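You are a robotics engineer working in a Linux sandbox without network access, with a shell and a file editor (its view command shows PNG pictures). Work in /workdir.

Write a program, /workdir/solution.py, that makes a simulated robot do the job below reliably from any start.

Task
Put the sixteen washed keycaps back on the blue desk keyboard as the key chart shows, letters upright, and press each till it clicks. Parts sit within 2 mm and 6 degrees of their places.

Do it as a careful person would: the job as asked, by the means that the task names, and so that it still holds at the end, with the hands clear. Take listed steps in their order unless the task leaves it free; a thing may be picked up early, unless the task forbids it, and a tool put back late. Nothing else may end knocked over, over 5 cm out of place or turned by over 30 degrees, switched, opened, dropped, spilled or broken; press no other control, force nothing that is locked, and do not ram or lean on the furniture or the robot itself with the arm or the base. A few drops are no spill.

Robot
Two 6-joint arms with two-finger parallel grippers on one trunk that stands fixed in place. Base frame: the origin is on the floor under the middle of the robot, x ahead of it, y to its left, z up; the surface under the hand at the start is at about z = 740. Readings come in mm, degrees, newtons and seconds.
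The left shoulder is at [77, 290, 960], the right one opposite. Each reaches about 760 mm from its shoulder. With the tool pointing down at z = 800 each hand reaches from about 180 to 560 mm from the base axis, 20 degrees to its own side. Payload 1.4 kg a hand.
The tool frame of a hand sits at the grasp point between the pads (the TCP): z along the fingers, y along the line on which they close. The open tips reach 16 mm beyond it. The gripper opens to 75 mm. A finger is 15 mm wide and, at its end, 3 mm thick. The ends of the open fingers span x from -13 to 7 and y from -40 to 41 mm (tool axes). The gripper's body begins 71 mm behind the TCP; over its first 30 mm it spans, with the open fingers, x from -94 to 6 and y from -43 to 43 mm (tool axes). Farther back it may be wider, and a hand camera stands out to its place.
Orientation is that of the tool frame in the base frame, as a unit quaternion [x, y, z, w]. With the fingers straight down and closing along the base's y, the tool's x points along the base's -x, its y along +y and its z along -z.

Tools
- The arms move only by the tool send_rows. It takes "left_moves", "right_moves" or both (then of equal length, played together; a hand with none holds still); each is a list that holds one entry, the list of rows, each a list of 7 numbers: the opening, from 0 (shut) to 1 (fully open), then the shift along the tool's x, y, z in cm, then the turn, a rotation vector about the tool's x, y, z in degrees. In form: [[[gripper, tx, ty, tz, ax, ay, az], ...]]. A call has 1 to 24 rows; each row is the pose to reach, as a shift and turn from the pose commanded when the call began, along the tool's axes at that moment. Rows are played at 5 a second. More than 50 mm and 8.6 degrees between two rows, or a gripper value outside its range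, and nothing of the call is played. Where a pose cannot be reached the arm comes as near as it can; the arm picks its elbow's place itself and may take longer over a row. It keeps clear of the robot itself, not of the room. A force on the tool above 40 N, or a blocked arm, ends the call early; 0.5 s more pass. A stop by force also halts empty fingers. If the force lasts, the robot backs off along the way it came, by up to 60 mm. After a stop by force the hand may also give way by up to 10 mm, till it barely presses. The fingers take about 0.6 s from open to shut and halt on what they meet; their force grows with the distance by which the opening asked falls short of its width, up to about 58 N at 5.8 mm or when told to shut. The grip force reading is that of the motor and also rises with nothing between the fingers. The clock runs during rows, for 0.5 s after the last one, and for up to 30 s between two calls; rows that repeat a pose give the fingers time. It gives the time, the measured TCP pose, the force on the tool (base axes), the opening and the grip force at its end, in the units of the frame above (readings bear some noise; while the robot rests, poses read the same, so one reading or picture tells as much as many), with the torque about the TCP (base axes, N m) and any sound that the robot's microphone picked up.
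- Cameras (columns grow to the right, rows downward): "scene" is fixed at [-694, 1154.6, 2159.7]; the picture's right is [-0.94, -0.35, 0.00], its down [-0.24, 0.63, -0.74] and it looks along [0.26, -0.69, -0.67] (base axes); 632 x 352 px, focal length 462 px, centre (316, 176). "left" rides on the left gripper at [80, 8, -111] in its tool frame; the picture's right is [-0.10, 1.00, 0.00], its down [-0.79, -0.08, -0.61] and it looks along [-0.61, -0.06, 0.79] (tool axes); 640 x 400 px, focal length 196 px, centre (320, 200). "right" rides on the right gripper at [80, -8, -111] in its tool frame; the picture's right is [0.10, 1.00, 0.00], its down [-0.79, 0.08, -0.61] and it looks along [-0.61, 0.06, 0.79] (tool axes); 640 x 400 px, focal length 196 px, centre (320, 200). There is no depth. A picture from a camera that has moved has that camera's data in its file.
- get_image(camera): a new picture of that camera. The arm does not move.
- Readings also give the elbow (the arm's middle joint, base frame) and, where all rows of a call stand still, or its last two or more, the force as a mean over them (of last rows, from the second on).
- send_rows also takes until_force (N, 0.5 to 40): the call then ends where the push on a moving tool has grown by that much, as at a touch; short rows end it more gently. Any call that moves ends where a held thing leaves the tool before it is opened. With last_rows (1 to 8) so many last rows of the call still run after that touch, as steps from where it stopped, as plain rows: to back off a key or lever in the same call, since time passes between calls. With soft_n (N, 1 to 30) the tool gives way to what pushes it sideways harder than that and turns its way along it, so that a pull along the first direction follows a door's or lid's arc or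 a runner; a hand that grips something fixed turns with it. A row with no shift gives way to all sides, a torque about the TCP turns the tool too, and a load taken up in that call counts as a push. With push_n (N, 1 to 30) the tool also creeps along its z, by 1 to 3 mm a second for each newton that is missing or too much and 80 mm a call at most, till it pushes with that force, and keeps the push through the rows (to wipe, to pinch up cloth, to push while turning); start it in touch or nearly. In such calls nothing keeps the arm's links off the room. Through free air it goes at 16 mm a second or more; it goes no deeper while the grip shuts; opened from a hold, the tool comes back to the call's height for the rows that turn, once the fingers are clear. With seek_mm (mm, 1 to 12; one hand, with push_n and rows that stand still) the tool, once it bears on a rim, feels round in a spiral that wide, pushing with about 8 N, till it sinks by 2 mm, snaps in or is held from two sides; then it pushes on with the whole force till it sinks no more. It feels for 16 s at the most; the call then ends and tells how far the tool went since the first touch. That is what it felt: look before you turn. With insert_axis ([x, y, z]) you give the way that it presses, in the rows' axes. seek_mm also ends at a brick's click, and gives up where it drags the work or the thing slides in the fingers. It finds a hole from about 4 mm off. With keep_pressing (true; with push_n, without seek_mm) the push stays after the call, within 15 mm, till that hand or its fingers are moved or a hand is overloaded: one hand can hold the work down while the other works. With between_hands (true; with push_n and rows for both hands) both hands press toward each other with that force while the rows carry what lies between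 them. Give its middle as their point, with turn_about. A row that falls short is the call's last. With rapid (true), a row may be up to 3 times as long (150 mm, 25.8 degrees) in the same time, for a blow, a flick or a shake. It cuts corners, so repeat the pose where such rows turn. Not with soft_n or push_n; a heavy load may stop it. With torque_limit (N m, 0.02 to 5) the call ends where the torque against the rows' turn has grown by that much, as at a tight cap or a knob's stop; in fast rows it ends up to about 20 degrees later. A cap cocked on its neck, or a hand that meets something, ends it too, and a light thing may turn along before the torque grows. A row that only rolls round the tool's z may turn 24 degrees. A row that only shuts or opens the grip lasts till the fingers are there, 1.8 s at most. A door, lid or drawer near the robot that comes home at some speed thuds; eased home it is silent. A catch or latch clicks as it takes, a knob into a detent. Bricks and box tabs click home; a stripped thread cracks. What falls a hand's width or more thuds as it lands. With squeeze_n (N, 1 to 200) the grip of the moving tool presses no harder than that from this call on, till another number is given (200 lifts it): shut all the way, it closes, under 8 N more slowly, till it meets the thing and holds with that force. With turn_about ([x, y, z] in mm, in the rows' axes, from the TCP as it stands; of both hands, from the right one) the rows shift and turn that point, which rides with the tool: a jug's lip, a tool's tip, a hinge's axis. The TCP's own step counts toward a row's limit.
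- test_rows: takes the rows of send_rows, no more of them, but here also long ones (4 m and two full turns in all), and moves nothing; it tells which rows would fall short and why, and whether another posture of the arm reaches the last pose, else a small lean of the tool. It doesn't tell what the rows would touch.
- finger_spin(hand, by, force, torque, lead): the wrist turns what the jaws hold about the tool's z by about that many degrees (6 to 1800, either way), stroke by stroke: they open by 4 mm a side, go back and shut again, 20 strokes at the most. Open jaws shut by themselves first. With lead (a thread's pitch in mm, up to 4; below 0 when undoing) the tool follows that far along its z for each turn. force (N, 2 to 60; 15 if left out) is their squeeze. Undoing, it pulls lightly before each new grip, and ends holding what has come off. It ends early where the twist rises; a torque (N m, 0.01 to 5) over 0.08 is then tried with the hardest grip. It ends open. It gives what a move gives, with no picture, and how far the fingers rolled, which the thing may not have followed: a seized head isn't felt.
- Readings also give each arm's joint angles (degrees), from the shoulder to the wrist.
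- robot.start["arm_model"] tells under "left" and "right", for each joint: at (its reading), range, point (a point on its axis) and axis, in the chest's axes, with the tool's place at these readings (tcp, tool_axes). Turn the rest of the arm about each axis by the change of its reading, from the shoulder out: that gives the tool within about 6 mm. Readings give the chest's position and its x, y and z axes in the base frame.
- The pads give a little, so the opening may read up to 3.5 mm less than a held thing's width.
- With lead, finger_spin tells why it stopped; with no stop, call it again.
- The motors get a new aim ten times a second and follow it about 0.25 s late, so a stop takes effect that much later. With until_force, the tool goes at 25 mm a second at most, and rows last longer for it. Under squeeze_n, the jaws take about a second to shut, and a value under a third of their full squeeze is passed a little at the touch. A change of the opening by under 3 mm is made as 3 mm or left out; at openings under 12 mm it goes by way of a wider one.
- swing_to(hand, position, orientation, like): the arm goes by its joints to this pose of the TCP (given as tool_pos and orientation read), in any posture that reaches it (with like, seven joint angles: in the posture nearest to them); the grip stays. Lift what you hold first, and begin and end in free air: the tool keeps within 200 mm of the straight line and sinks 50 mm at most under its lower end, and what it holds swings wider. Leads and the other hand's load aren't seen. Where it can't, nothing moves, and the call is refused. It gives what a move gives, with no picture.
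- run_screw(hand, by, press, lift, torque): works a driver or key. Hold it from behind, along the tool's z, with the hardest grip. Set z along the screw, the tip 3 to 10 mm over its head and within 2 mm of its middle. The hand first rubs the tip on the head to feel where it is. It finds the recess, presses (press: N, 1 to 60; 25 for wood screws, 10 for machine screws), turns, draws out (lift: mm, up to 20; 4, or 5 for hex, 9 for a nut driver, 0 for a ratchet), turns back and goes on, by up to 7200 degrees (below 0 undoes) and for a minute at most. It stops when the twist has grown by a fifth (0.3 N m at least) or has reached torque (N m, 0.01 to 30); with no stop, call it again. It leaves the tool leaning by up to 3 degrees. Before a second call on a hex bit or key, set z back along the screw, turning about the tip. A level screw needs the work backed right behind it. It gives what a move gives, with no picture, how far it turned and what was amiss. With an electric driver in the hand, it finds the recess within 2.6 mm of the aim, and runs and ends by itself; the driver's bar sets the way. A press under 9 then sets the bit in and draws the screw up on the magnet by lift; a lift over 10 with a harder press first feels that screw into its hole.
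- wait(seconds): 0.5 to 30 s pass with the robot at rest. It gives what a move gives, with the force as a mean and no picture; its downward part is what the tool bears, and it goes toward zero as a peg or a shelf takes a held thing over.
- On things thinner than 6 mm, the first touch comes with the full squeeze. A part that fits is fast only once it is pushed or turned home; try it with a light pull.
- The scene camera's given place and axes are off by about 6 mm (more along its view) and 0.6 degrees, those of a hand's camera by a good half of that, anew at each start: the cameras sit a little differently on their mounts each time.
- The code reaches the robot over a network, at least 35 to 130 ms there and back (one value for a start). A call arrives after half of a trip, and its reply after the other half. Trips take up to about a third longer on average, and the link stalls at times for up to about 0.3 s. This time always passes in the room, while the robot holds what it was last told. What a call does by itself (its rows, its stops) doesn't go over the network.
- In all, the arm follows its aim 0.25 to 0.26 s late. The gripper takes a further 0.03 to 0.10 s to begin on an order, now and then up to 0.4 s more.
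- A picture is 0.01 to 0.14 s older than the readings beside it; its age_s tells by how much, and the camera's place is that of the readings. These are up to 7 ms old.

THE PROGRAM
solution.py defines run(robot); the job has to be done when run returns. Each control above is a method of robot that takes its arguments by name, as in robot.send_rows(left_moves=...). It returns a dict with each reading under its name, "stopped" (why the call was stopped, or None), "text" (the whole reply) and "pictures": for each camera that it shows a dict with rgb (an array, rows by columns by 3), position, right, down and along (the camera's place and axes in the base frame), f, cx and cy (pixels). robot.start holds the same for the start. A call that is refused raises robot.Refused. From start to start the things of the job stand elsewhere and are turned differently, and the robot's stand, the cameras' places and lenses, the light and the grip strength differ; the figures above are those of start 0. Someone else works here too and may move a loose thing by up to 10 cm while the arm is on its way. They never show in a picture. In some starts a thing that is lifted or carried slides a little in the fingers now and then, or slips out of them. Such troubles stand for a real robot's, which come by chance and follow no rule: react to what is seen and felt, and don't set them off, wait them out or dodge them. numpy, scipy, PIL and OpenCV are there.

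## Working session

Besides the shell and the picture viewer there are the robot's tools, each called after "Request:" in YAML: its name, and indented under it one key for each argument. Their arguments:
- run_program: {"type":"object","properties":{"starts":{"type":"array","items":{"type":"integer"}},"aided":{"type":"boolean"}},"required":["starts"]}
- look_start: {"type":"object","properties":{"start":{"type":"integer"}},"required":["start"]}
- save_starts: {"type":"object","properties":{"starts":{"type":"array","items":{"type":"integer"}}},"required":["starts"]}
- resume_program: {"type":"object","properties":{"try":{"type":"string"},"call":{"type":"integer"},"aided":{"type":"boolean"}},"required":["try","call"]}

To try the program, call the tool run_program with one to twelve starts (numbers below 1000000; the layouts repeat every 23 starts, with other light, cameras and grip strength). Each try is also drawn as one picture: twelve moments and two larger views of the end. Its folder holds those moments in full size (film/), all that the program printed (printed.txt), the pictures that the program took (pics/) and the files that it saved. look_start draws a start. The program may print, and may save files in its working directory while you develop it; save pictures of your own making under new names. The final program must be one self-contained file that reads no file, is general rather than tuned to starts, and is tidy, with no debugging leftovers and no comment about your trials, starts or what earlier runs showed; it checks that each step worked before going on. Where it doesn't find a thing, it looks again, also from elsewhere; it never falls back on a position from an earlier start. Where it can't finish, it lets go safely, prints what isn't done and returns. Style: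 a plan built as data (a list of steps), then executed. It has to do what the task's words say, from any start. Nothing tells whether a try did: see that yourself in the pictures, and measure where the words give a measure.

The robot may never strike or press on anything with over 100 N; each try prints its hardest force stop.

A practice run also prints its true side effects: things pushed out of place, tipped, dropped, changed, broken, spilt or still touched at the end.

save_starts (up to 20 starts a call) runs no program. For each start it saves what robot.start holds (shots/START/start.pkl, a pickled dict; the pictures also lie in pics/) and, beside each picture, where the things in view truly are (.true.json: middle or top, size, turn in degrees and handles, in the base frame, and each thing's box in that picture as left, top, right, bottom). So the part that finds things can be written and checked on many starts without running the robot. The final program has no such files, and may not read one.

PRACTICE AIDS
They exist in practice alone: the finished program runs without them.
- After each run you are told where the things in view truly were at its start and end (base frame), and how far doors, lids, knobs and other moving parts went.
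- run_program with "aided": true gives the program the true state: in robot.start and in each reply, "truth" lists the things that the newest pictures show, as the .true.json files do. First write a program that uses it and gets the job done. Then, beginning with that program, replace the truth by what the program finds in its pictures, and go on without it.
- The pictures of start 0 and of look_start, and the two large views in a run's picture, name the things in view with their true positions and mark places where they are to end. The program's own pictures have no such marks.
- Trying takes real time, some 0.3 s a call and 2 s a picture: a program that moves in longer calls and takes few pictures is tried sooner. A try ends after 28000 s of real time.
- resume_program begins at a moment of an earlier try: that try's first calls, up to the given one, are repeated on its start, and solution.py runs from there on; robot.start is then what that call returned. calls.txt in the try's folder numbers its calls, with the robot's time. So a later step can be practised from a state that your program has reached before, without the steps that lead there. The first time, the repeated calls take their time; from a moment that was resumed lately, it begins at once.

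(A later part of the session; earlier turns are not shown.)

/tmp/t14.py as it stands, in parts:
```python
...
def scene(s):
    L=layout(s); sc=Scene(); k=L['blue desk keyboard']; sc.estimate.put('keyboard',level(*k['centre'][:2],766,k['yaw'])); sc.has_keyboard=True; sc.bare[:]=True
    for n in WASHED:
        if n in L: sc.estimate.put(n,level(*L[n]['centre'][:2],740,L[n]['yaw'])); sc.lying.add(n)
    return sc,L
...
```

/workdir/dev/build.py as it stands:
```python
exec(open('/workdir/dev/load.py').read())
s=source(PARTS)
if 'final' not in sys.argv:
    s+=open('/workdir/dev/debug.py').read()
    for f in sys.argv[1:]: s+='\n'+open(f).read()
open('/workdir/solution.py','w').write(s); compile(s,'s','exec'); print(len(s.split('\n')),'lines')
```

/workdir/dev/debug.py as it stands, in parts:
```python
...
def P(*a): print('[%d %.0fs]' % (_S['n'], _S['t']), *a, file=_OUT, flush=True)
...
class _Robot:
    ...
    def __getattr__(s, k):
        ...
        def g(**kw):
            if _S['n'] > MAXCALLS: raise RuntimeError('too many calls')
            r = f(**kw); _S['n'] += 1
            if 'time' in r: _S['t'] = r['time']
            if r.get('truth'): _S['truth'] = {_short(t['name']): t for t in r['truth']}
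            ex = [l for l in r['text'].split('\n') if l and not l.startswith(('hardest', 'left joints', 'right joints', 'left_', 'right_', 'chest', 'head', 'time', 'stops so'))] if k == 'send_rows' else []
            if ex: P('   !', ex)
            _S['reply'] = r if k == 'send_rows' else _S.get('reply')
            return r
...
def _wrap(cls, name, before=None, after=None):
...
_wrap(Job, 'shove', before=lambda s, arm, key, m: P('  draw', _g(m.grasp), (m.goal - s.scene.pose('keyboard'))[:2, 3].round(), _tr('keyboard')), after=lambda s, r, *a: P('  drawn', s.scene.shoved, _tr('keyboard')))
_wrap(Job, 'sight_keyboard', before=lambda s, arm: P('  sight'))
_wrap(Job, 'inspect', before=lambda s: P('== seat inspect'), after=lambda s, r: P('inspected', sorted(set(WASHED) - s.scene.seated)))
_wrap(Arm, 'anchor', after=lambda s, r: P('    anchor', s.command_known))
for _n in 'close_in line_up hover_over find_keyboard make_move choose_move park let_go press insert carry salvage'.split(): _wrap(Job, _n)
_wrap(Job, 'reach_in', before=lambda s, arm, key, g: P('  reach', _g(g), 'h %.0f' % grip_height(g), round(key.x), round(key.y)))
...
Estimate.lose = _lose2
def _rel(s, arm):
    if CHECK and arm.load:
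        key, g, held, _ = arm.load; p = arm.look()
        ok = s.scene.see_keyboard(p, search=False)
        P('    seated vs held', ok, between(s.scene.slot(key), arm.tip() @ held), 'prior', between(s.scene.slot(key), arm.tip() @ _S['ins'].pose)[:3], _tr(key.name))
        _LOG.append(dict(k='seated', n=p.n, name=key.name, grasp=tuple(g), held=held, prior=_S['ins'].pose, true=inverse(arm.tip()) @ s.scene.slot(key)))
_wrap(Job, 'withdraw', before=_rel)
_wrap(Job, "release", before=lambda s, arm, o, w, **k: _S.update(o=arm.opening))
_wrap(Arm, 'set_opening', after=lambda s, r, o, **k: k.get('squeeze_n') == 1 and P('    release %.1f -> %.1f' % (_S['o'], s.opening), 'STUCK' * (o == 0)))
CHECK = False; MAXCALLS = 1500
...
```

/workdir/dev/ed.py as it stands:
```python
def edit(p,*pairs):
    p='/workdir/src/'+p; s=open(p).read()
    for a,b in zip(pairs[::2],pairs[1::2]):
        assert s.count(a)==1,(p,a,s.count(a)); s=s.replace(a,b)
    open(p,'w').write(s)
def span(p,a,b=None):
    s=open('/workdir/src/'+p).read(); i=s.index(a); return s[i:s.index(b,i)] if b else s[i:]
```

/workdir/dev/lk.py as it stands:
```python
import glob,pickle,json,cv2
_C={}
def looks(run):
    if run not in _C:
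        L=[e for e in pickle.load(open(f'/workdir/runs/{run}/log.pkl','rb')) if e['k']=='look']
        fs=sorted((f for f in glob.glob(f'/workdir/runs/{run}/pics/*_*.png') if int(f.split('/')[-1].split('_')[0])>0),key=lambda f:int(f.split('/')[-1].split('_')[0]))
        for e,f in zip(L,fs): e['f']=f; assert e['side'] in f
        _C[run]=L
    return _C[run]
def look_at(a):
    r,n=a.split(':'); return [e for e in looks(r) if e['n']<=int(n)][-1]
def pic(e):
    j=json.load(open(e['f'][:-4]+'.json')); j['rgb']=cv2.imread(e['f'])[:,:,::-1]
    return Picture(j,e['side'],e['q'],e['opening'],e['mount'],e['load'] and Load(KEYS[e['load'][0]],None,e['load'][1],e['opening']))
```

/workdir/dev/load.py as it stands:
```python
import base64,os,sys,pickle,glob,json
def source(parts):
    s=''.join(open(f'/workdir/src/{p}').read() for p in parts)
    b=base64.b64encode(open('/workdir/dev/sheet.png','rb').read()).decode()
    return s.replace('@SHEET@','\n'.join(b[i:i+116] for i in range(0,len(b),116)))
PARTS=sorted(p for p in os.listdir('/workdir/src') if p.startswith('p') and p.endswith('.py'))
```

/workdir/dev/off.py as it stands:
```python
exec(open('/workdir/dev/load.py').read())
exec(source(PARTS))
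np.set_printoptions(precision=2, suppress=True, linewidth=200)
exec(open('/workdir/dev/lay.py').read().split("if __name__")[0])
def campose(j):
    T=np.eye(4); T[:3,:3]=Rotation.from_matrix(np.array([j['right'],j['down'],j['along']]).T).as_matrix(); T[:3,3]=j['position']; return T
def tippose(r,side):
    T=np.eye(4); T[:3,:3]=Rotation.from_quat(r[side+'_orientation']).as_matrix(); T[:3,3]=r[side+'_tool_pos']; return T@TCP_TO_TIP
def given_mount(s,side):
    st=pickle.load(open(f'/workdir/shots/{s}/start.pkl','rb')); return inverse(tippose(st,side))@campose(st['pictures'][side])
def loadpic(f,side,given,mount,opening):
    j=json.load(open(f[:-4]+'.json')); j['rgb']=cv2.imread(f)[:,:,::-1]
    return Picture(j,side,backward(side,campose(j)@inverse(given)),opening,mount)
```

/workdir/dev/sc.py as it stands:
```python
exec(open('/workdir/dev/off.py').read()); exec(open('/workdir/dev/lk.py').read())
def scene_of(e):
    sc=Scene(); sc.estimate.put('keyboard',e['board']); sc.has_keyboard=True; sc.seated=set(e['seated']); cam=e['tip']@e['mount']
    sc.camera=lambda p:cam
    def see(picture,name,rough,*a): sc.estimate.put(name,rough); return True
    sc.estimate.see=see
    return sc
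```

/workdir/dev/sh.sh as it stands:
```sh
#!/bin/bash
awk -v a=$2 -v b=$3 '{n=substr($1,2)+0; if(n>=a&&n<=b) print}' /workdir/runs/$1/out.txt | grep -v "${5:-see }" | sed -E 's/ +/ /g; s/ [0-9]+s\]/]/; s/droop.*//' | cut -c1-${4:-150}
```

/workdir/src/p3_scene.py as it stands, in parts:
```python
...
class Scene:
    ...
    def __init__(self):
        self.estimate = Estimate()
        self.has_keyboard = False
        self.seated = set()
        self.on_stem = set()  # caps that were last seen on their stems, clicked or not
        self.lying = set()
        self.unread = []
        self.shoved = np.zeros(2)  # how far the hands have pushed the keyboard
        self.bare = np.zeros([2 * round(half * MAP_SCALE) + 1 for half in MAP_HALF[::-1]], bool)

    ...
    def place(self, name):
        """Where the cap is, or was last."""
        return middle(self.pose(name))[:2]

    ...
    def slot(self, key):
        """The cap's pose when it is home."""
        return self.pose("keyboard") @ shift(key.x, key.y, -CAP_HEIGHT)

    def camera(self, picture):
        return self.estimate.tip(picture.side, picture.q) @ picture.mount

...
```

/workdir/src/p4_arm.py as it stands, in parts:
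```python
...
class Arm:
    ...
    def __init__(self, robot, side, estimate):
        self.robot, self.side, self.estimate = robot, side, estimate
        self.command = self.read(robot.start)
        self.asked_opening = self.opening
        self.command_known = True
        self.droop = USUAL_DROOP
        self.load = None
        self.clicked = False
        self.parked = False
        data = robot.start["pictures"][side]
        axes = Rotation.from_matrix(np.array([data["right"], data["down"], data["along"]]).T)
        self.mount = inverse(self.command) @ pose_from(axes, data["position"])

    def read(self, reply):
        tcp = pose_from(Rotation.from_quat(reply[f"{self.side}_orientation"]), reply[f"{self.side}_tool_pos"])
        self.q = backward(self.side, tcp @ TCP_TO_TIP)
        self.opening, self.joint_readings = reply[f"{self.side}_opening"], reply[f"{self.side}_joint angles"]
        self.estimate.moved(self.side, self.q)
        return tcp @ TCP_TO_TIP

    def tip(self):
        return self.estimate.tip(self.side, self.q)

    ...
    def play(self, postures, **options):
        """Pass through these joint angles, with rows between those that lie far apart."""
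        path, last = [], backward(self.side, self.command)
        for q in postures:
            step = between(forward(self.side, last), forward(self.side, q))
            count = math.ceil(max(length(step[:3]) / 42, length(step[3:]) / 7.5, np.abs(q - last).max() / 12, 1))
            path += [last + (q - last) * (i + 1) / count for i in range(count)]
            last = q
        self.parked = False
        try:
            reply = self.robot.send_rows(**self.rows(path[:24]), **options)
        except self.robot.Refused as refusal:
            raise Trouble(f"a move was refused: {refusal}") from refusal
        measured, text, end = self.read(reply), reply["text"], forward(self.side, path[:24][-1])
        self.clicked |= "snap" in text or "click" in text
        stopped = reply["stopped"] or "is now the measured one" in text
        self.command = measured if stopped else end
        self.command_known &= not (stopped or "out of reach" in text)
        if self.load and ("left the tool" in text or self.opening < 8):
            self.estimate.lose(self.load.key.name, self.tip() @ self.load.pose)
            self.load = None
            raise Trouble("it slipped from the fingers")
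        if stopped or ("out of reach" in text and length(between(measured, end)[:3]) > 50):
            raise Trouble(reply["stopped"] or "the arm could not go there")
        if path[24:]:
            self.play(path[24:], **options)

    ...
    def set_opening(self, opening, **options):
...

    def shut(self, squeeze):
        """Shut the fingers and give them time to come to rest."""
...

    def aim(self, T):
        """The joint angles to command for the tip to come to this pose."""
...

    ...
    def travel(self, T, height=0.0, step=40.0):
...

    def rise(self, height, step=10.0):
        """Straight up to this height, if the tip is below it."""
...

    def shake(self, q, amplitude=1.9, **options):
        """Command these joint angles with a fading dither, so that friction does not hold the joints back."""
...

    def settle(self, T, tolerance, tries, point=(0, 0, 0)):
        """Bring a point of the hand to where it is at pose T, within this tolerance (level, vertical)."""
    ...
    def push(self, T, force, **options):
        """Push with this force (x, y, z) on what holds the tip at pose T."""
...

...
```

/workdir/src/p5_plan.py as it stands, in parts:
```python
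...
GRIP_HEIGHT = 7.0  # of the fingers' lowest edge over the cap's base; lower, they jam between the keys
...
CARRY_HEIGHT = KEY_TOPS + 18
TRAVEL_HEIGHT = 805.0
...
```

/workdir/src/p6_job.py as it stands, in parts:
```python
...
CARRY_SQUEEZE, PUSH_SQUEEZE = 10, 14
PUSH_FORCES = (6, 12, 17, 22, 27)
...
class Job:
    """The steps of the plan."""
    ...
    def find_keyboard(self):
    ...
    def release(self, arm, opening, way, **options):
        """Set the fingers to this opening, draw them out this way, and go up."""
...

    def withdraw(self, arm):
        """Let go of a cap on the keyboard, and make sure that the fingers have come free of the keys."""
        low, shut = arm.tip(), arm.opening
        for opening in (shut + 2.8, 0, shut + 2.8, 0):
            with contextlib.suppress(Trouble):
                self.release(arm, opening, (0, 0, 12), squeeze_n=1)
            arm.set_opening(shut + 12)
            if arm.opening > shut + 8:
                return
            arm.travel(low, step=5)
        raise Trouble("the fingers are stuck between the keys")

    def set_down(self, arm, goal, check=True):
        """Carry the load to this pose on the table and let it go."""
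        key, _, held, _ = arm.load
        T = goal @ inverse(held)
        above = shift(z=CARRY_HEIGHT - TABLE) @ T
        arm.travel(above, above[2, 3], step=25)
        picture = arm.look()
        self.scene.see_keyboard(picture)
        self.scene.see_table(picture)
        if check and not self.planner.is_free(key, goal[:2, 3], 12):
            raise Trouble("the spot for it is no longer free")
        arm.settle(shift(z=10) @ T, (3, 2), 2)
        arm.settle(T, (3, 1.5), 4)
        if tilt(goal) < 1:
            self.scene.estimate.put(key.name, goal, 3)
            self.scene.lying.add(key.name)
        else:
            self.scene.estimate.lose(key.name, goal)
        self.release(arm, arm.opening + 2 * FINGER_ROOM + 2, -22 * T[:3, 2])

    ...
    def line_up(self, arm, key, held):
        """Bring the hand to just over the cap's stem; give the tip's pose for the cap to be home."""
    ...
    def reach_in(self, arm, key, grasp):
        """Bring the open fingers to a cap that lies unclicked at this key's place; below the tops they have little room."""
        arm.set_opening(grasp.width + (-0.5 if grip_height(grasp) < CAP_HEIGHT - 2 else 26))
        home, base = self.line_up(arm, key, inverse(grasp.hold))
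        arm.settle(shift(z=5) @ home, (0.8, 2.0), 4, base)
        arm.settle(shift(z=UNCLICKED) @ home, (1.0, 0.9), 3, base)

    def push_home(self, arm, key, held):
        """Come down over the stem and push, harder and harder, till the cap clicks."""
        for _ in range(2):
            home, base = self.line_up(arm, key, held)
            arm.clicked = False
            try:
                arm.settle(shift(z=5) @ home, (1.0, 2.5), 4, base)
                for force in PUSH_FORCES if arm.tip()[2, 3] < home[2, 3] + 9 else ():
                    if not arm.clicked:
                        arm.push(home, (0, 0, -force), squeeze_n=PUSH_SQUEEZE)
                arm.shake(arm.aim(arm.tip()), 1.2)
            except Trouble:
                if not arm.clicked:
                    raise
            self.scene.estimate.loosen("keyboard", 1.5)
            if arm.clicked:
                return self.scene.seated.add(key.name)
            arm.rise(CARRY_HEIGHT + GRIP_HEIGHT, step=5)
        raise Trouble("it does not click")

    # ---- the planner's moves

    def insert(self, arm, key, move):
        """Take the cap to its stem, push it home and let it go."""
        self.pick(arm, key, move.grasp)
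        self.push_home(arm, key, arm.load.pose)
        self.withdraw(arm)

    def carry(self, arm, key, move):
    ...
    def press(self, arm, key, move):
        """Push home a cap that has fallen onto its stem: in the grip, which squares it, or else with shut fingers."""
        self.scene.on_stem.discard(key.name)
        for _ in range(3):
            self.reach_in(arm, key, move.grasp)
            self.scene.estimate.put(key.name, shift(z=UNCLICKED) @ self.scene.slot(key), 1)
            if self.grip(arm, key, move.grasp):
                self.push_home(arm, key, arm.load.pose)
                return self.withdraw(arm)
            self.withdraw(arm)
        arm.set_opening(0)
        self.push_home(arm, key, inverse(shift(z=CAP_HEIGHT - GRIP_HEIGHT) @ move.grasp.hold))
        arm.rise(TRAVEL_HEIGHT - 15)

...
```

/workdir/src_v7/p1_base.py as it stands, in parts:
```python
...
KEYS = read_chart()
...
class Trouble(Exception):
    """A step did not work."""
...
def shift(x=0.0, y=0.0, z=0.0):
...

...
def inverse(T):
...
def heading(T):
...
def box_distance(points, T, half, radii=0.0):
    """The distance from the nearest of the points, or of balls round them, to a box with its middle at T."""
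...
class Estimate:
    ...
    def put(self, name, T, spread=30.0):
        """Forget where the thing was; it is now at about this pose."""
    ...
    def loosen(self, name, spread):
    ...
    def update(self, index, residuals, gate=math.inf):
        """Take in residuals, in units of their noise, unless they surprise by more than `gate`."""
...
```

```bash
cd /workdir; grep -h " release" runs/0{45,51,53}*/out.txt | awk '{d=$6-$4; printf "%.1f\n", d}' | sort -n | uniq -c | awk '{printf "%s:%s ", $2,$1}'; echo; grep -c STUCK runs/0{45,51,53}*/out.txt | grep -v ":0"; for a in "053_start39 D" "053_start39 W" "053_start62 W" "051_start39 W"; do set -- $a; echo "## $a"; grep -B22 -A2 "OK $2\$" runs/$1/out.txt | grep -E "pick|grip|load|push|release|OK|settle" | tail -11 | sed -E 's/ +/ /g; s/droop.*//' | cut -c1-120; grep "pick $2 " runs/$1/out.txt | tail -1;  done
```

```text
-1775.0:1 -2.6:1 0.0:1 1.1:1 1.2:2 1.5:1 1.6:6 1.7:6 1.8:5 1.9:7 2.0:16 2.1:29 2.2:10 2.3:13 2.4:20 2.5:14 2.6:9 2.7:43 2.8:24 2.9:48 3.0:85 3.1:44 3.2:11 3.3:3 
runs/051_start39/out.txt:1
## 053_start39 D
[270 549s] grip 14.1 [-0.05 0.4 -0.81 0.11 0.26 0. ]
[273 554s] load [0. 0.] 13.8
[274 558s] settle True [0.71 0.15 0.6 ] 
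[275 558s] load [0. 0.] 13.8
[276 561s] settle True [ 0.35 -0.12 0.04] 
[277 561s] load [0. 0.] 13.8
[279 568s] settle True [-0.69 -0.61 -1.91] 
[280 571s] push 6 off [-0.91 -0.41 1.76] F [-3.4, -1.8, 6.2] open 13.4 False
[281 575s] push 12 off [-2.57 0.2 0.05] F [-3.9, -1.4, 11.4] open 13.4 True
[282 578s] OK D
[283 579s] release 13.4 -> 16.3 
[257 518s]   pick D right p27 s0 w18 [419. -48. 740.] -139 tilt 0
## 053_start39 W
[561 1245s] grip 14.6 [-0.04 0.57 0.29 0.13 0.24 0. ]
[564 1249s] load [0. 0.] 14.6
[566 1256s] settle True [-0.83 0.29 -0.83] 
[567 1256s] load [0. 0.] 14.5
[570 1267s] settle False [-0.66 -0.17 -2.11] 
[571 1267s] load [0. 0.] 14.5
[572 1270s] settle True [ 0.14 -0.64 0.4 ] 
[573 1274s] push 6 off [-1.15 0.23 1.07] F [-5.4, -2.4, 7.4] open 14.3 False
[574 1277s] push 12 off [-2.26 -0.67 -0.78] F [0.7, 1.0, 12.0] open 14.5 True
[575 1281s] OK W
[576 1282s] release 14.5 -> 16.7 
[550 1220s]   pick W right p27 s0 w18 [ 420. -120.  740.] -121 tilt 0
## 053_start62 W
[458 1072s] pick W right p27 s0 w18 [420. -90. 740.] -121 tilt 0
[462 1084s] settle True [-1.68 -0.91 -1.44] 
[464 1087s] settle True [-0.84 0.04 -0.13] 
[467 1090s] grip 14.4 [-0.04 0.73 -0.15 0.14 0.22 0. ]
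[470 1095s] load [0. 0.] 14.4
[471 1098s] settle True [ 0.53 -0.43 -0.54] 
[472 1098s] load [0. 0.] 14.4
[473 1102s] settle True [ 0.47 0.4 -0.91] 
[474 1105s] push 6 off [-1.42 -0.26 -0.76] F [-2.3, -1.9, 6.3] open 14.4 True
[475 1108s] OK W
[476 1110s] release 14.2 -> 16.7 
[458 1072s]   pick W right p27 s0 w18 [420. -90. 740.] -121 tilt 0
## 051_start39 W
[432 970s] pick W right p33 s0 w18 [390. 60. 740.] -91 tilt 0
[436 981s] settle True [ 1.04 -0.89 -0.86] 
[438 985s] settle True [ 0.38 -0.79 -0.72] 
[441 989s] grip 14.6 [-0.01 -0.52 0.29 -0.27 0.05 -0. ]
[444 993s] load [0. 0.] 14.6
[445 996s] settle True [ 0.18 -0.19 1.29] 
[446 996s] load [0. 0.] 14.6
[447 1000s] settle True [0.11 0.24 0.78] 
[448 1004s] push 6 off [-1.05 -0.51 -0.76] F [-0.3, -1.1, 4.5] open 14.6 True
[449 1007s] OK W
[450 1008s] release 14.6 -> 16.3 
[432 970s]   pick W right p33 s0 w18 [390.  60. 740.] -91 tilt 0
```

```bash
cd /workdir; cat > /tmp/g5.py <<'EOF'
exec(open('/workdir/dev/sc.py').read())
import os,sys
A=[]
w=lambda a:(a+90)%180-90
for run in sorted(os.listdir('/workdir/runs')):
    if run[:3] not in sys.argv[1:] or not os.path.exists(f'/workdir/runs/{run}/log.pkl'): continue
    L=[e for e in pickle.load(open(f'/workdir/runs/{run}/log.pkl','rb')) if e['k']=='look']
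    for i,e in enumerate(L[:-1]):
        if not e['load']: continue
        n,held=e['load']
        if n in e['seated'] or n not in L[i+1]['seated'] or n not in e['truth'] or 'keyboard' not in e['truth']: continue
        fin=[x for x in L[i+1:] if n in x['truth'] and 'keyboard' in x['truth']]
        if not fin: continue
        f=fin[0]; k=e['truth']['keyboard']['yaw']
        believed=w(heading(inverse(e['board'])@e['tip']@held))
        j=i
        while L[j]['load']: j-=1
        p=L[j]; pre=w(p['truth'][n]['yaw']-k-heading(inverse(p['board'])@p['tip']@held)) if n in p['truth'] else np.nan
        pitch=round(-math.degrees(math.asin(held[0,2])))
        A.append((pitch,abs(held[1,0])>0.7,pre,w(e['truth'][n]['yaw']-k)-believed,believed,w(f['truth'][n]['yaw']-f['truth']['keyboard']['yaw']),e['truth'][n]['tilt'],e['side']=='left'))
        if abs(A[-1][5])>2.5 or abs(A[-1][3])>2.5: print(run,n,np.round(A[-1],1))
A=np.array(A,float); print('pitch alongx pre ingrip believed final tilt')
for lo,hi in ((-50,-24),(-24,-16),(-16,0),(0,16),(16,24),(24,30),(30,50)):
    for ax in (0,1):
        m=(A[:,0]>lo)&(A[:,0]<=hi)&(A[:,1]==ax)
        if m.sum(): print(lo,hi,ax,m.sum(),np.sqrt(np.nanmean(A[m,2:7]**2,0)).round(1))
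EOF
python3 /tmp/g5.py 045 051 053
```

```text
045_start32 R [20.   1.   5.   5.1 -0.1  2.   0.   1. ]
051_start39 W [33.   1.   4.5  4.3 -0.3  4.   1.   0. ]
053_start39 D [27.   1.   0.8  7.2 -0.2  6.   5.   0. ]
053_start39 W [27.   1.   6.8  5.8  0.2  5.   3.   0. ]
053_start62 W [27.   1.   4.4  3.9  0.1  3.   0.   0. ]
053_start85 W [-20.    0.    3.9   3.   -0.    3.    1.    1. ]
pitch alongx pre ingrip believed final tilt
-50 -24 0 2 [0.1 0.8 0.1 0.  1.4]
-24 -16 0 6 [1.7 1.4 0.4 1.4 0.8]
-24 -16 1 2 [0.1 0.2 0.2 0.  0.7]
-16 0 0 104 [1.1 0.6 0.3 0.4 1.1]
0 16 0 124 [0.8 0.6 0.3 0.5 0.9]
16 24 0 25 [0.5 0.5 0.2 0.5 0.6]
16 24 1 52 [1.1 1.  0.3 0.6 0.9]
24 30 0 9 [0.8 0.6 0.3 0.3 0.9]
24 30 1 28 [1.7 2.  0.2 1.6 1.2]
30 50 0 2 [0.5 0.1 0.1 0.  0. ]
30 50 1 17 [1.4 1.4 0.2 1.3 0.6]
```

```bash
cd /workdir; cat > /tmp/e1.py <<'EOF'
exec(open('/workdir/dev/ed.py').read())
edit('p3_scene.py','''        self.lying = set()
''','''        self.doubted = set()  # caps that had clicked, till one of them was heard to pop loose
        self.lying = set()
''',
'''    def camera(self, picture):''','''    def note_pop(self, place):
        """A cap has popped loose while a tip was at this place."""
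        near = {name for name in self.seated
                if box_distance([place], self.slot(KEYS[name]), (KEYS[name].half, 9, 60)) < 22} or set(self.seated)
        self.doubted |= near
        self.seated -= near
        self.on_stem -= near
        for name in near:
            self.estimate.put(name, self.slot(KEYS[name]))

    def note_click(self, name):
        """This cap has clicked; if it is the one that had popped loose, the others are still home."""
        self.seated.add(name)
        if name in self.doubted:
            self.seated |= self.doubted
            self.doubted = set()

    def camera(self, picture):''')
edit('p4_arm.py','''        self.clicked = False
        self.parked''','''        self.clicked = False
        self.pops = []  # where the tip was when a cap was heard to pop loose
        self.parked''',
'''        measured, text, end = self.read(reply)''','''        if "pop" in reply["text"]:
            self.pops.append(self.tip()[:3, 3])
        measured, text, end = self.read(reply)''')
edit('p6_job.py','self.scene.estimate.put(key.name, goal, 3)','self.scene.estimate.put(key.name, goal, 12)',
span('p6_job.py','    def push_home','    # ---- the planner'),'''    def bear_down(self, arm, key, home):
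        """Push down at this pose of the tip, harder and harder; tell whether the cap has clicked."""
        arm.clicked = False
        try:
            for force in PUSH_FORCES:
                if not arm.clicked:
                    arm.push(home, (0, 0, -force), squeeze_n=PUSH_SQUEEZE)
            arm.shake(arm.aim(arm.tip()), 1.2)
        finally:
            self.scene.estimate.loosen("keyboard", 1.5)
            if arm.clicked:
                self.scene.note_click(key.name)
        return arm.clicked

    def push_home(self, arm, key, held):
        """Come down over the stem and push till the cap clicks."""
        for _ in range(2):
            home, base = self.line_up(arm, key, held)
            arm.settle(shift(z=5) @ home, (1.0, 2.5), 4, base)
            if arm.tip()[2, 3] < home[2, 3] + 9 and self.bear_down(arm, key, home):
                return
            arm.rise(CARRY_HEIGHT + GRIP_HEIGHT, step=5)
        raise Trouble("it does not click")

''')
EOF
cp -r src /tmp/src_mid; sed -n '/def push_home/,/does not click/p' src/p6_job.py | head -3; grep -n '"text"' src/*.py | head
```

```text
    def push_home(self, arm, key, held):
        """Come down over the stem and push, harder and harder, till the cap clicks."""
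        for _ in range(2):
src/p4_arm.py:84:        measured, text, end = self.read(reply), reply["text"], forward(self.side, path[:24][-1])
```

```bash
cd /workdir; python3 - <<'EOF'
s=open('/tmp/e1.py').read()
s=s.replace('''        finally:
            self.scene.estimate.loosen("keyboard", 1.5)
            if arm.clicked:
                self.scene.note_click(key.name)
        return''','''        except Trouble:
            if not arm.clicked:
                raise
        self.scene.estimate.loosen("keyboard", 1.5)
        if arm.clicked:
            self.scene.note_click(key.name)
        return''')
s+='''
edit('p6_job.py','    def salvage(self, arm','''+"'''"+'''    def press_again(self, arm, key, move):
        """Grip a cap that may have popped loose, which squares it, and push it down where it is."""
        self.reach_in(arm, key, move.grasp)
        arm.shut(CARRY_SQUEEZE)
        clicked = self.bear_down(arm, key, self.scene.slot(key) @ move.grasp.hold)
        self.withdraw(arm)
        if not clicked:
            raise Trouble("it or a cap beside it has popped loose")

    def salvage(self, arm'''+"'''"+''',
'failed, "press")','failed, "press_again" if name in self.scene.doubted else "press")',
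"""                self.find_keyboard()
            raise
""","""                self.find_keyboard()
            raise
        finally:
            while arm.pops:
                self.scene.note_pop(arm.pops.pop())
""",
'patience = 0 if isinstance(trouble, CapGone) else patience - 1','patience = 0 if isinstance(trouble, CapGone) or name in self.scene.doubted & self.scene.on_stem else patience - 1')
'''
open('/tmp/e1.py','w').write(s)
EOF
python3 /tmp/e1.py; cat > dev/x11.py <<'EOF'
_V=[0]
def _withdraw(self, arm):
    v=_V[0]%4; _V[0]+=1; shut=arm.opening; arm.load=None; z=arm.tip()[2,3]
    o=(shut+1.0,shut+1.6,0,shut+2.0)[v]; msg=''
    arm.set_opening(o,squeeze_n=1); o1=arm.opening
    try: arm.shake(arm.aim(shift(z=12)@arm.tip()),1.2)
    except Trouble as e: msg=str(e)[:60]
    P('RESULT',_S['step'],'asked %.1f'%(o-shut),'got %.1f'%(o1-shut),'then %.1f'%(arm.opening-shut),'rose %.1f'%(arm.tip()[2,3]-z),msg)
    arm.rise(790); arm.set_opening(30)
    if _V[0]>=12: raise RuntimeError('enough')
Job.withdraw=_withdraw
EOF
python3 dev/build.py dev/x11.py
```

```text
2239 lines
```

Request:
run_program:
  starts: [42]
  aided: true

```text
start 42: the program ran to its end; ended at 175 s after 89 calls; force stops 0; side effects: keys space is still touched; picture: runs/061_start42/film.png
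truly, at the start (base frame, mm): blue desk keyboard middle [436.0, 99.0, 753.0], turned -89.0 degrees; three keycap middle [332.0, -37.0, 745.0], turned -176.0 degrees; seven keycap middle [491.0, 284.0, 745.0], turned -61.0 degrees; back keycap middle [350.0, 157.0, 745.0], turned -72.0 degrees; tab keycap middle [540.0, 167.0, 745.0], turned -111.0 degrees; letter w keycap middle [541.0, -30.0, 745.0], turned 152.0 degrees; letter r keycap middle [369.0, 355.0, 745.0], turned 53.0 degrees; letter y keycap middle [307.0, 158.0, 745.0], turned 3.0 degrees; letter p keycap middle [568.0, -209.0, 745.0], turned 35.0 degrees; letter d keycap middle [528.0, 33.0, 745.0], turned 100.0 degrees; letter g keycap middle [273.0, 53.0, 745.0], turned -178.0 degrees; letter k keycap middle [335.0, -132.0, 745.0], turned 141.0 degrees; enter keycap middle [317.0, 257.0, 745.0], turned -167.0 degrees; letter c keycap middle [389.0, 279.0, 745.0], turned -115.0 degrees; letter b keycap middle [593.0, 31.0, 745.0], turned 54.0 degrees; letter m keycap middle [264.0, 137.0, 745.0], turned 79.0 degrees
truly, at the end (base frame, mm): blue desk keyboard middle [436.0, 99.0, 753.0], turned -89.0 degrees; three keycap middle [332.0, -37.0, 745.0], turned -176.0 degrees; back keycap middle [350.0, 157.0, 745.0], turned -72.0 degrees; tab keycap middle [540.0, 167.0, 745.0], turned -111.0 degrees; letter w keycap middle [541.0, -30.0, 745.0], turned 152.0 degrees; letter y keycap middle [307.0, 158.0, 745.0], turned 3.0 degrees; letter p keycap middle [568.0, -209.0, 745.0], turned 35.0 degrees; letter d keycap middle [528.0, 33.0, 745.0], turned 100.0 degrees; letter g keycap middle [273.0, 53.0, 745.0], turned -178.0 degrees; letter k keycap middle [335.0, -132.0, 745.0], turned 141.0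 degrees; letter b keycap middle [593.0, 31.0, 745.0], turned 54.0 degrees; letter m keycap middle [264.0, 137.0, 745.0], turned 79.0 degrees; space bar middle [398.0, 110.0, 761.0], turned -89.0 degrees; green lithium cell middle [408.0, 460.0, 754.0], turned 0.0 degrees; key chart middle [779.0, 167.0, 873.0], turned -86.0 degrees; green lithium cell middle [408.0, 510.0, 754.0], turned 180.0 degrees
CRASH
```

```bash
cd /workdir; grep -h -E "RESULT|pop|X |Error" runs/061_start*/out.txt | cut -c1-150
```

```text
KeyError: 'o'
```

```bash
cd /workdir; sed -i "s/^_V=\[0\]/_V=[0]; _S['o']=0/" dev/x11.py; python3 dev/build.py dev/x11.py
```

```text
2239 lines
```

Request:
run_program:
  starts: [42]

```text
start 42: the program ran to its end; ended at 818 s after 366 calls; force stops 0; side effects: none; picture: runs/062_start42/film.png
truly, at the start (base frame, mm): blue desk keyboard middle [436.0, 99.0, 753.0], turned -89.0 degrees; three keycap middle [332.0, -37.0, 745.0], turned -176.0 degrees; seven keycap middle [491.0, 284.0, 745.0], turned -61.0 degrees; back keycap middle [350.0, 157.0, 745.0], turned -72.0 degrees; tab keycap middle [540.0, 167.0, 745.0], turned -111.0 degrees; letter w keycap middle [541.0, -30.0, 745.0], turned 152.0 degrees; letter r keycap middle [369.0, 355.0, 745.0], turned 53.0 degrees; letter y keycap middle [307.0, 158.0, 745.0], turned 3.0 degrees; letter p keycap middle [568.0, -209.0, 745.0], turned 35.0 degrees; letter d keycap middle [528.0, 33.0, 745.0], turned 100.0 degrees; letter g keycap middle [273.0, 53.0, 745.0], turned -178.0 degrees; letter k keycap middle [335.0, -132.0, 745.0], turned 141.0 degrees; enter keycap middle [317.0, 257.0, 745.0], turned -167.0 degrees; letter c keycap middle [389.0, 279.0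, 745.0], turned -115.0 degrees; letter b keycap middle [593.0, 31.0, 745.0], turned 54.0 degrees; letter m keycap middle [264.0, 137.0, 745.0], turned 79.0 degrees
truly, at the end (base frame, mm): blue desk keyboard middle [436.0, 99.0, 753.0], turned -89.0 degrees; three keycap middle [473.0, 176.0, 761.0], turned -90.0 degrees; seven keycap middle [491.0, 284.0, 745.0], turned -61.0 degrees; back keycap middle [476.0, -24.0, 761.0], turned -89.0 degrees; tab keycap middle [453.0, 228.0, 761.0], turned -89.0 degrees; letter w keycap middle [541.0, -30.0, 745.0], turned 152.0 degrees; letter r keycap middle [454.0, 147.0, 761.0], turned -89.0 degrees; letter y keycap middle [455.0, 109.0, 761.0], turned -88.0 degrees; letter d keycap middle [528.0, 33.0, 745.0], turned 100.0 degrees; letter g keycap middle [436.0, 123.0, 761.0], turned -89.0 degrees; letter k keycap middle [436.0, 66.0, 761.0], turned -89.0 degrees; enter keycap middle [438.0, -23.0, 761.0], turned -90.0 degrees; letter c keycap middle [416.0, 151.0, 761.0], turned -89.0 degrees; letter b keycap middle [593.0, 31.0, 745.0], turned 54.0 degrees; letter m keycap middle [417.0, 75.0, 761.0], turned -89.0 degrees; space bar middle [397.0, 110.0, 762.0], turned -90.0 degrees
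CRASH
```

```bash
cd /workdir; grep -h -E "RESULT|pop|X |Error" runs/062_start*/out.txt | cut -c1-150
```

```text
[92 185s] RESULT Space asked 1.0 got 0.0 then 0.6 rose 9.7 
[114 231s] RESULT Tab asked 1.6 got 0.0 then 2.0 rose 9.3 
[141 291s] RESULT Back asked -13.2 got 0.2 then -13.2 rose 6.3 stopped in row 3 (left hand): the held thing left the tool; 
[166 350s] RESULT Enter asked 2.0 got 0.6 then -0.3 rose 8.7 
[193 416s] RESULT R asked 1.0 got 0.0 then 0.9 rose 10.1 
[216 468s] RESULT Y asked 1.6 got 0.0 then 1.3 rose 9.7 
[237 514s] RESULT G asked -14.3 got 0.2 then -14.3 rose 9.1 stopped in row 5 (left hand): the held thing left the tool; 
[264 582s] RESULT K asked 2.0 got 0.4 then 3.1 rose 8.7 
[286 630s] RESULT C asked 1.0 got 0.0 then 0.6 rose 9.9 
[311 689s]    ! ['heard: pop']
[312 692s] RESULT M asked 1.6 got 0.7 then 0.7 rose 10.8 
[338 754s] RESULT M asked -13.4 got 0.2 then -13.4 rose 8.8 stopped in row 4 (left hand): the held thing left the tool; 
[342 758s]   X make_move Trouble it or a cap beside it has popped loose
[364 815s] RESULT 3 asked 2.0 got 0.4 then 0.0 rose 11.0 
    if _V[0]>=12: raise RuntimeError('enough')
RuntimeError: enough
```

```bash
cd /workdir; bash dev/sh.sh 062_start42 287 312 170 "see |view" | tail -22; cat > /tmp/g6.py <<'EOF'
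import re,glob,numpy as np
R=[]
for f in sorted(glob.glob('/workdir/runs/0[45][1-5]_*/out.txt')):
    g=None;pop=0
    for l in open(f):
        m=re.search(r'(?:pick (\S+)|reach) (\w+) p(-?\d+) s\S+ w(\d+)',l)
        if m: g=(int(m[3]),int(m[4])); pop=0
        m=re.search(r'push (\d+) off \[\s*(\S+)\s+(\S+)\s+(\S+?)\s*\].*open (\S+) True',l)
        if m: last=(float(m[1]),float(m[4]),float(m[5]))
        if 'pop' in l: pop=1
        m=re.search(r'OK (\S+)',l)
        if m: name=m[1]
        m=re.search(r'release (\S+) -> (\S+)',l)
        if m and g and g[1]==18 and 'STUCK' not in l and float(m[1])>10: R.append((abs(g[0]),*last,float(m[1]),float(m[2])-float(m[1]),pop)); g=None
R=np.array(R); print('pitch force dz open0 open1 gain pop'); print(R[R[:,6]>0])
for lo,hi in ((13,13.9),(13.9,14.2),(14.2,14.5),(14.5,14.8),(14.8,16)):
    for p in (0,1):
        m=(R[:,4]>=lo)&(R[:,4]<hi)&((R[:,0]>12)==p)
        if m.any(): print(lo,hi,'steep' if p else 'p12',m.sum(),'gain %.2f min %.1f'%(R[m,5].mean(),R[m,5].min()),'end %.2f'%(R[m,4]+R[m,5]).mean())
EOF
python3 /tmp/g6.py
```

```text
[295] see keyboard 35 True tip change [ 0.71 -0.35 -0.04] 0.21 deg
[295] see M 4 True tip change [0.12 0.12 0.05] 0.08 deg
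[297] shut 14.1
[297] feel h 7.81 est 7.59
[297] grip 14.1 [ 0.33 -0.02 -0.81 -0.15 0.04 0. ]
[298] insert
[301] load [-0.19 0. ] 14.1
[301] see keyboard 23 True tip change [-0.25 0.85 -0.32] 0.30 deg
[302] settle True [-0.3 0.23 -0.34] 
[303] load [-0.01 0. ] 14.1
[303] see keyboard 22 True tip change [ 1.44 -1.32 -0.52] 0.24 deg
[305] settle True [-0.07 0.61 0.39] 
[306] load [ 0.01 -0. ] 14.1
[306] see keyboard 20 True tip change [-0.52 -0.05 0.28] 0.10 deg
[307] settle True [-0.55 -0.29 -0.43] 
[308] push (0, 0, -6) off [-0.36 -0.95 -0.11] F [0.5, -0.7, 5.2] open 13.9 False
[309] ! ['heard: snap']
[309] push (0, 0, -12) off [-0.67 -2.11 -2.61] F [0.5, -0.8, 9.8] open 13.9 True
[310] OK M
[311] ! ['heard: pop']
[311] release 0.0 -> 14.1 
[312] RESULT M asked 1.6 got 0.7 then 0.7 rose 10.8 
pitch force dz open0 open1 gain pop
[[12.   12.   -2.1  14.5  14.5   3.1   1.  ]
 [12.   12.   -1.12 14.1  14.1   2.8   1.  ]]
13 13.9 p12 20 gain 3.02 min 2.7 end 16.45
13 13.9 steep 11 gain 3.05 min 2.9 end 16.51
13.9 14.2 p12 90 gain 2.93 min 1.1 end 16.97
13.9 14.2 steep 40 gain 2.85 min 2.6 end 16.88
14.2 14.5 p12 94 gain 2.73 min 1.9 end 17.05
14.2 14.5 steep 67 gain 2.43 min 1.9 end 16.76
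14.5 14.8 p12 33 gain 2.55 min 1.7 end 17.11
14.5 14.8 steep 20 gain 2.08 min 1.7 end 16.64
14.8 16 p12 16 gain 2.15 min 1.2 end 17.03
14.8 16 steep 6 gain 2.08 min 1.6 end 16.88
```

```bash
cd /workdir; cat > /tmp/e1.py <<'EOF'
exec(open('/workdir/dev/ed.py').read())
edit('p6_job.py',span('p6_job.py','    def withdraw','    def set_down'),'''    def withdraw(self, arm, clicked=True):
        """Let go of a cap on the keyboard, and make sure that the fingers have come free of it and of the keys.

        Fingers that open between the keys can prise a neighbour loose. So they are drawn off a cap
        that has clicked lightly shut, which also tries whether it holds.
        """
        low, shut = arm.tip(), arm.opening
        for opening in [0] * clicked + [shut + 2.8, 0, shut + 2.8]:
            with contextlib.suppress(Trouble):
                self.release(arm, opening, (0, 0, 12), squeeze_n=1)
            if opening:
                arm.set_opening(shut + 12)
            if arm.opening > shut + 8 if opening else arm.opening < 8:
                return arm.rise(TRAVEL_HEIGHT - 15)
            arm.travel(low, step=5)
        raise Trouble("the fingers are stuck between the keys")

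''',
'''                return self.withdraw(arm)
            self.withdraw(arm)
''','''                return self.withdraw(arm)
            self.withdraw(arm, clicked=False)
''',
'''            self.withdraw(arm)
            raise Trouble("the fingers have missed it")''','''            self.withdraw(arm, clicked=False)
            raise Trouble("the fingers have missed it")''',
'(-0.5 if grip_height','(-1.4 if grip_height')
s=open('/workdir/dev/debug.py').read()
s=s.replace("def _rel(s, arm):","def _rel(s, arm, **k):").replace("'STUCK' * (o == 0)","'OPENED' * (o > 0)").replace("_wrap(Job, 'sight_keyboard'","_wrap(Scene, 'note_pop', after=lambda s, r, p: P('  POP', s.doubted))\n_wrap(Job, 'sight_keyboard'").replace("press insert carry","press press_again insert carry")
s=s.replace("if ex: P('   !', ex)","if ex and not (kw.get(next(iter(kw)))[0][0][0] == 0 and _S.get('wd') and 'left the tool' in ex[0] and len(ex) == 1): P('   !', ex)")
s=s.replace("_wrap(Job, 'withdraw', before=_rel)","_wrap(Job, 'withdraw', before=lambda s, *a, **k: _S.update(wd=1), after=lambda s, *a, **k: _S.update(wd=0))")
open('/workdir/dev/debug.py','w').write(s)
EOF
python3 /tmp/e1.py; cat dev/sum.py; python3 dev/build.py
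```

```text
import sys,re,collections
for d in sys.argv[1:]:
    L=open(f'/workdir/runs/{d}/out.txt').read().split('\n'); print('=====',d, L[-2][-80:])
    line=''; views=0; easy=0
    for l in L:
        m=re.match(r'\[(\d+) (\d+)s\] *(.*)',l)
        if not m:
            if l: print(l[:200])
            continue
        n,t=m[1],m[3]
        if t.startswith('view'): views+=1; continue
        if t.startswith(('== seat','pick','X','OK')) and views: line+=' v%d'%views; views=0
        if t.startswith('== seat'):
            if re.fullmatch(r'\w+@\d+: [lr]-?\d+(>put [lr]-?\d+)?>ins OK',line): easy+=1
            elif ' ' in line.strip(): print(line)
            line='%s@%s:'%(t.split()[2],n)
        elif t.startswith('pick'): w=t.split(); line+=' '+w[2][0]+w[3][1:]+(w[4] if w[4]!='s0' else '')+('' if w[-1]=='0' else 't'+w[-1])
        elif t.startswith('set down'): line+='>put'
        elif t.startswith('insert'): line+='>ins'
        elif t.startswith(('press','draw ','drag','sight','reach','litter','DROP')): line+='>'+t.split()[0]
        elif t.startswith('OK'): line+=' OK'
        elif t.startswith('X'):
            w=t.split(); s=' '.join(w[3:])
            for a,b in (('slipped','SLIP'),('has been moved','mv'),('it is not where','gone'),('does not click','NOCLICK'),('come to rest','NOREST'),('legend','LEGEND'),('slid in','SLID'),('keyboard is not','KBD'),('no good grip','GRIP'),('got away','AWAY'),('not to be seen','UNSEEN'),('no longer free','TAKEN'),('no longer room','ROOM'),('no longer reach','REACH'),('would not go','GIVEUP'),('force','FORCE')):
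                if a in s: s=b
            line+='(%s@%s)'%(s[:40],n) if s not in('mv','gone') else '(%s)'%s
    print(line,'| plain',easy)
2233 lines
```

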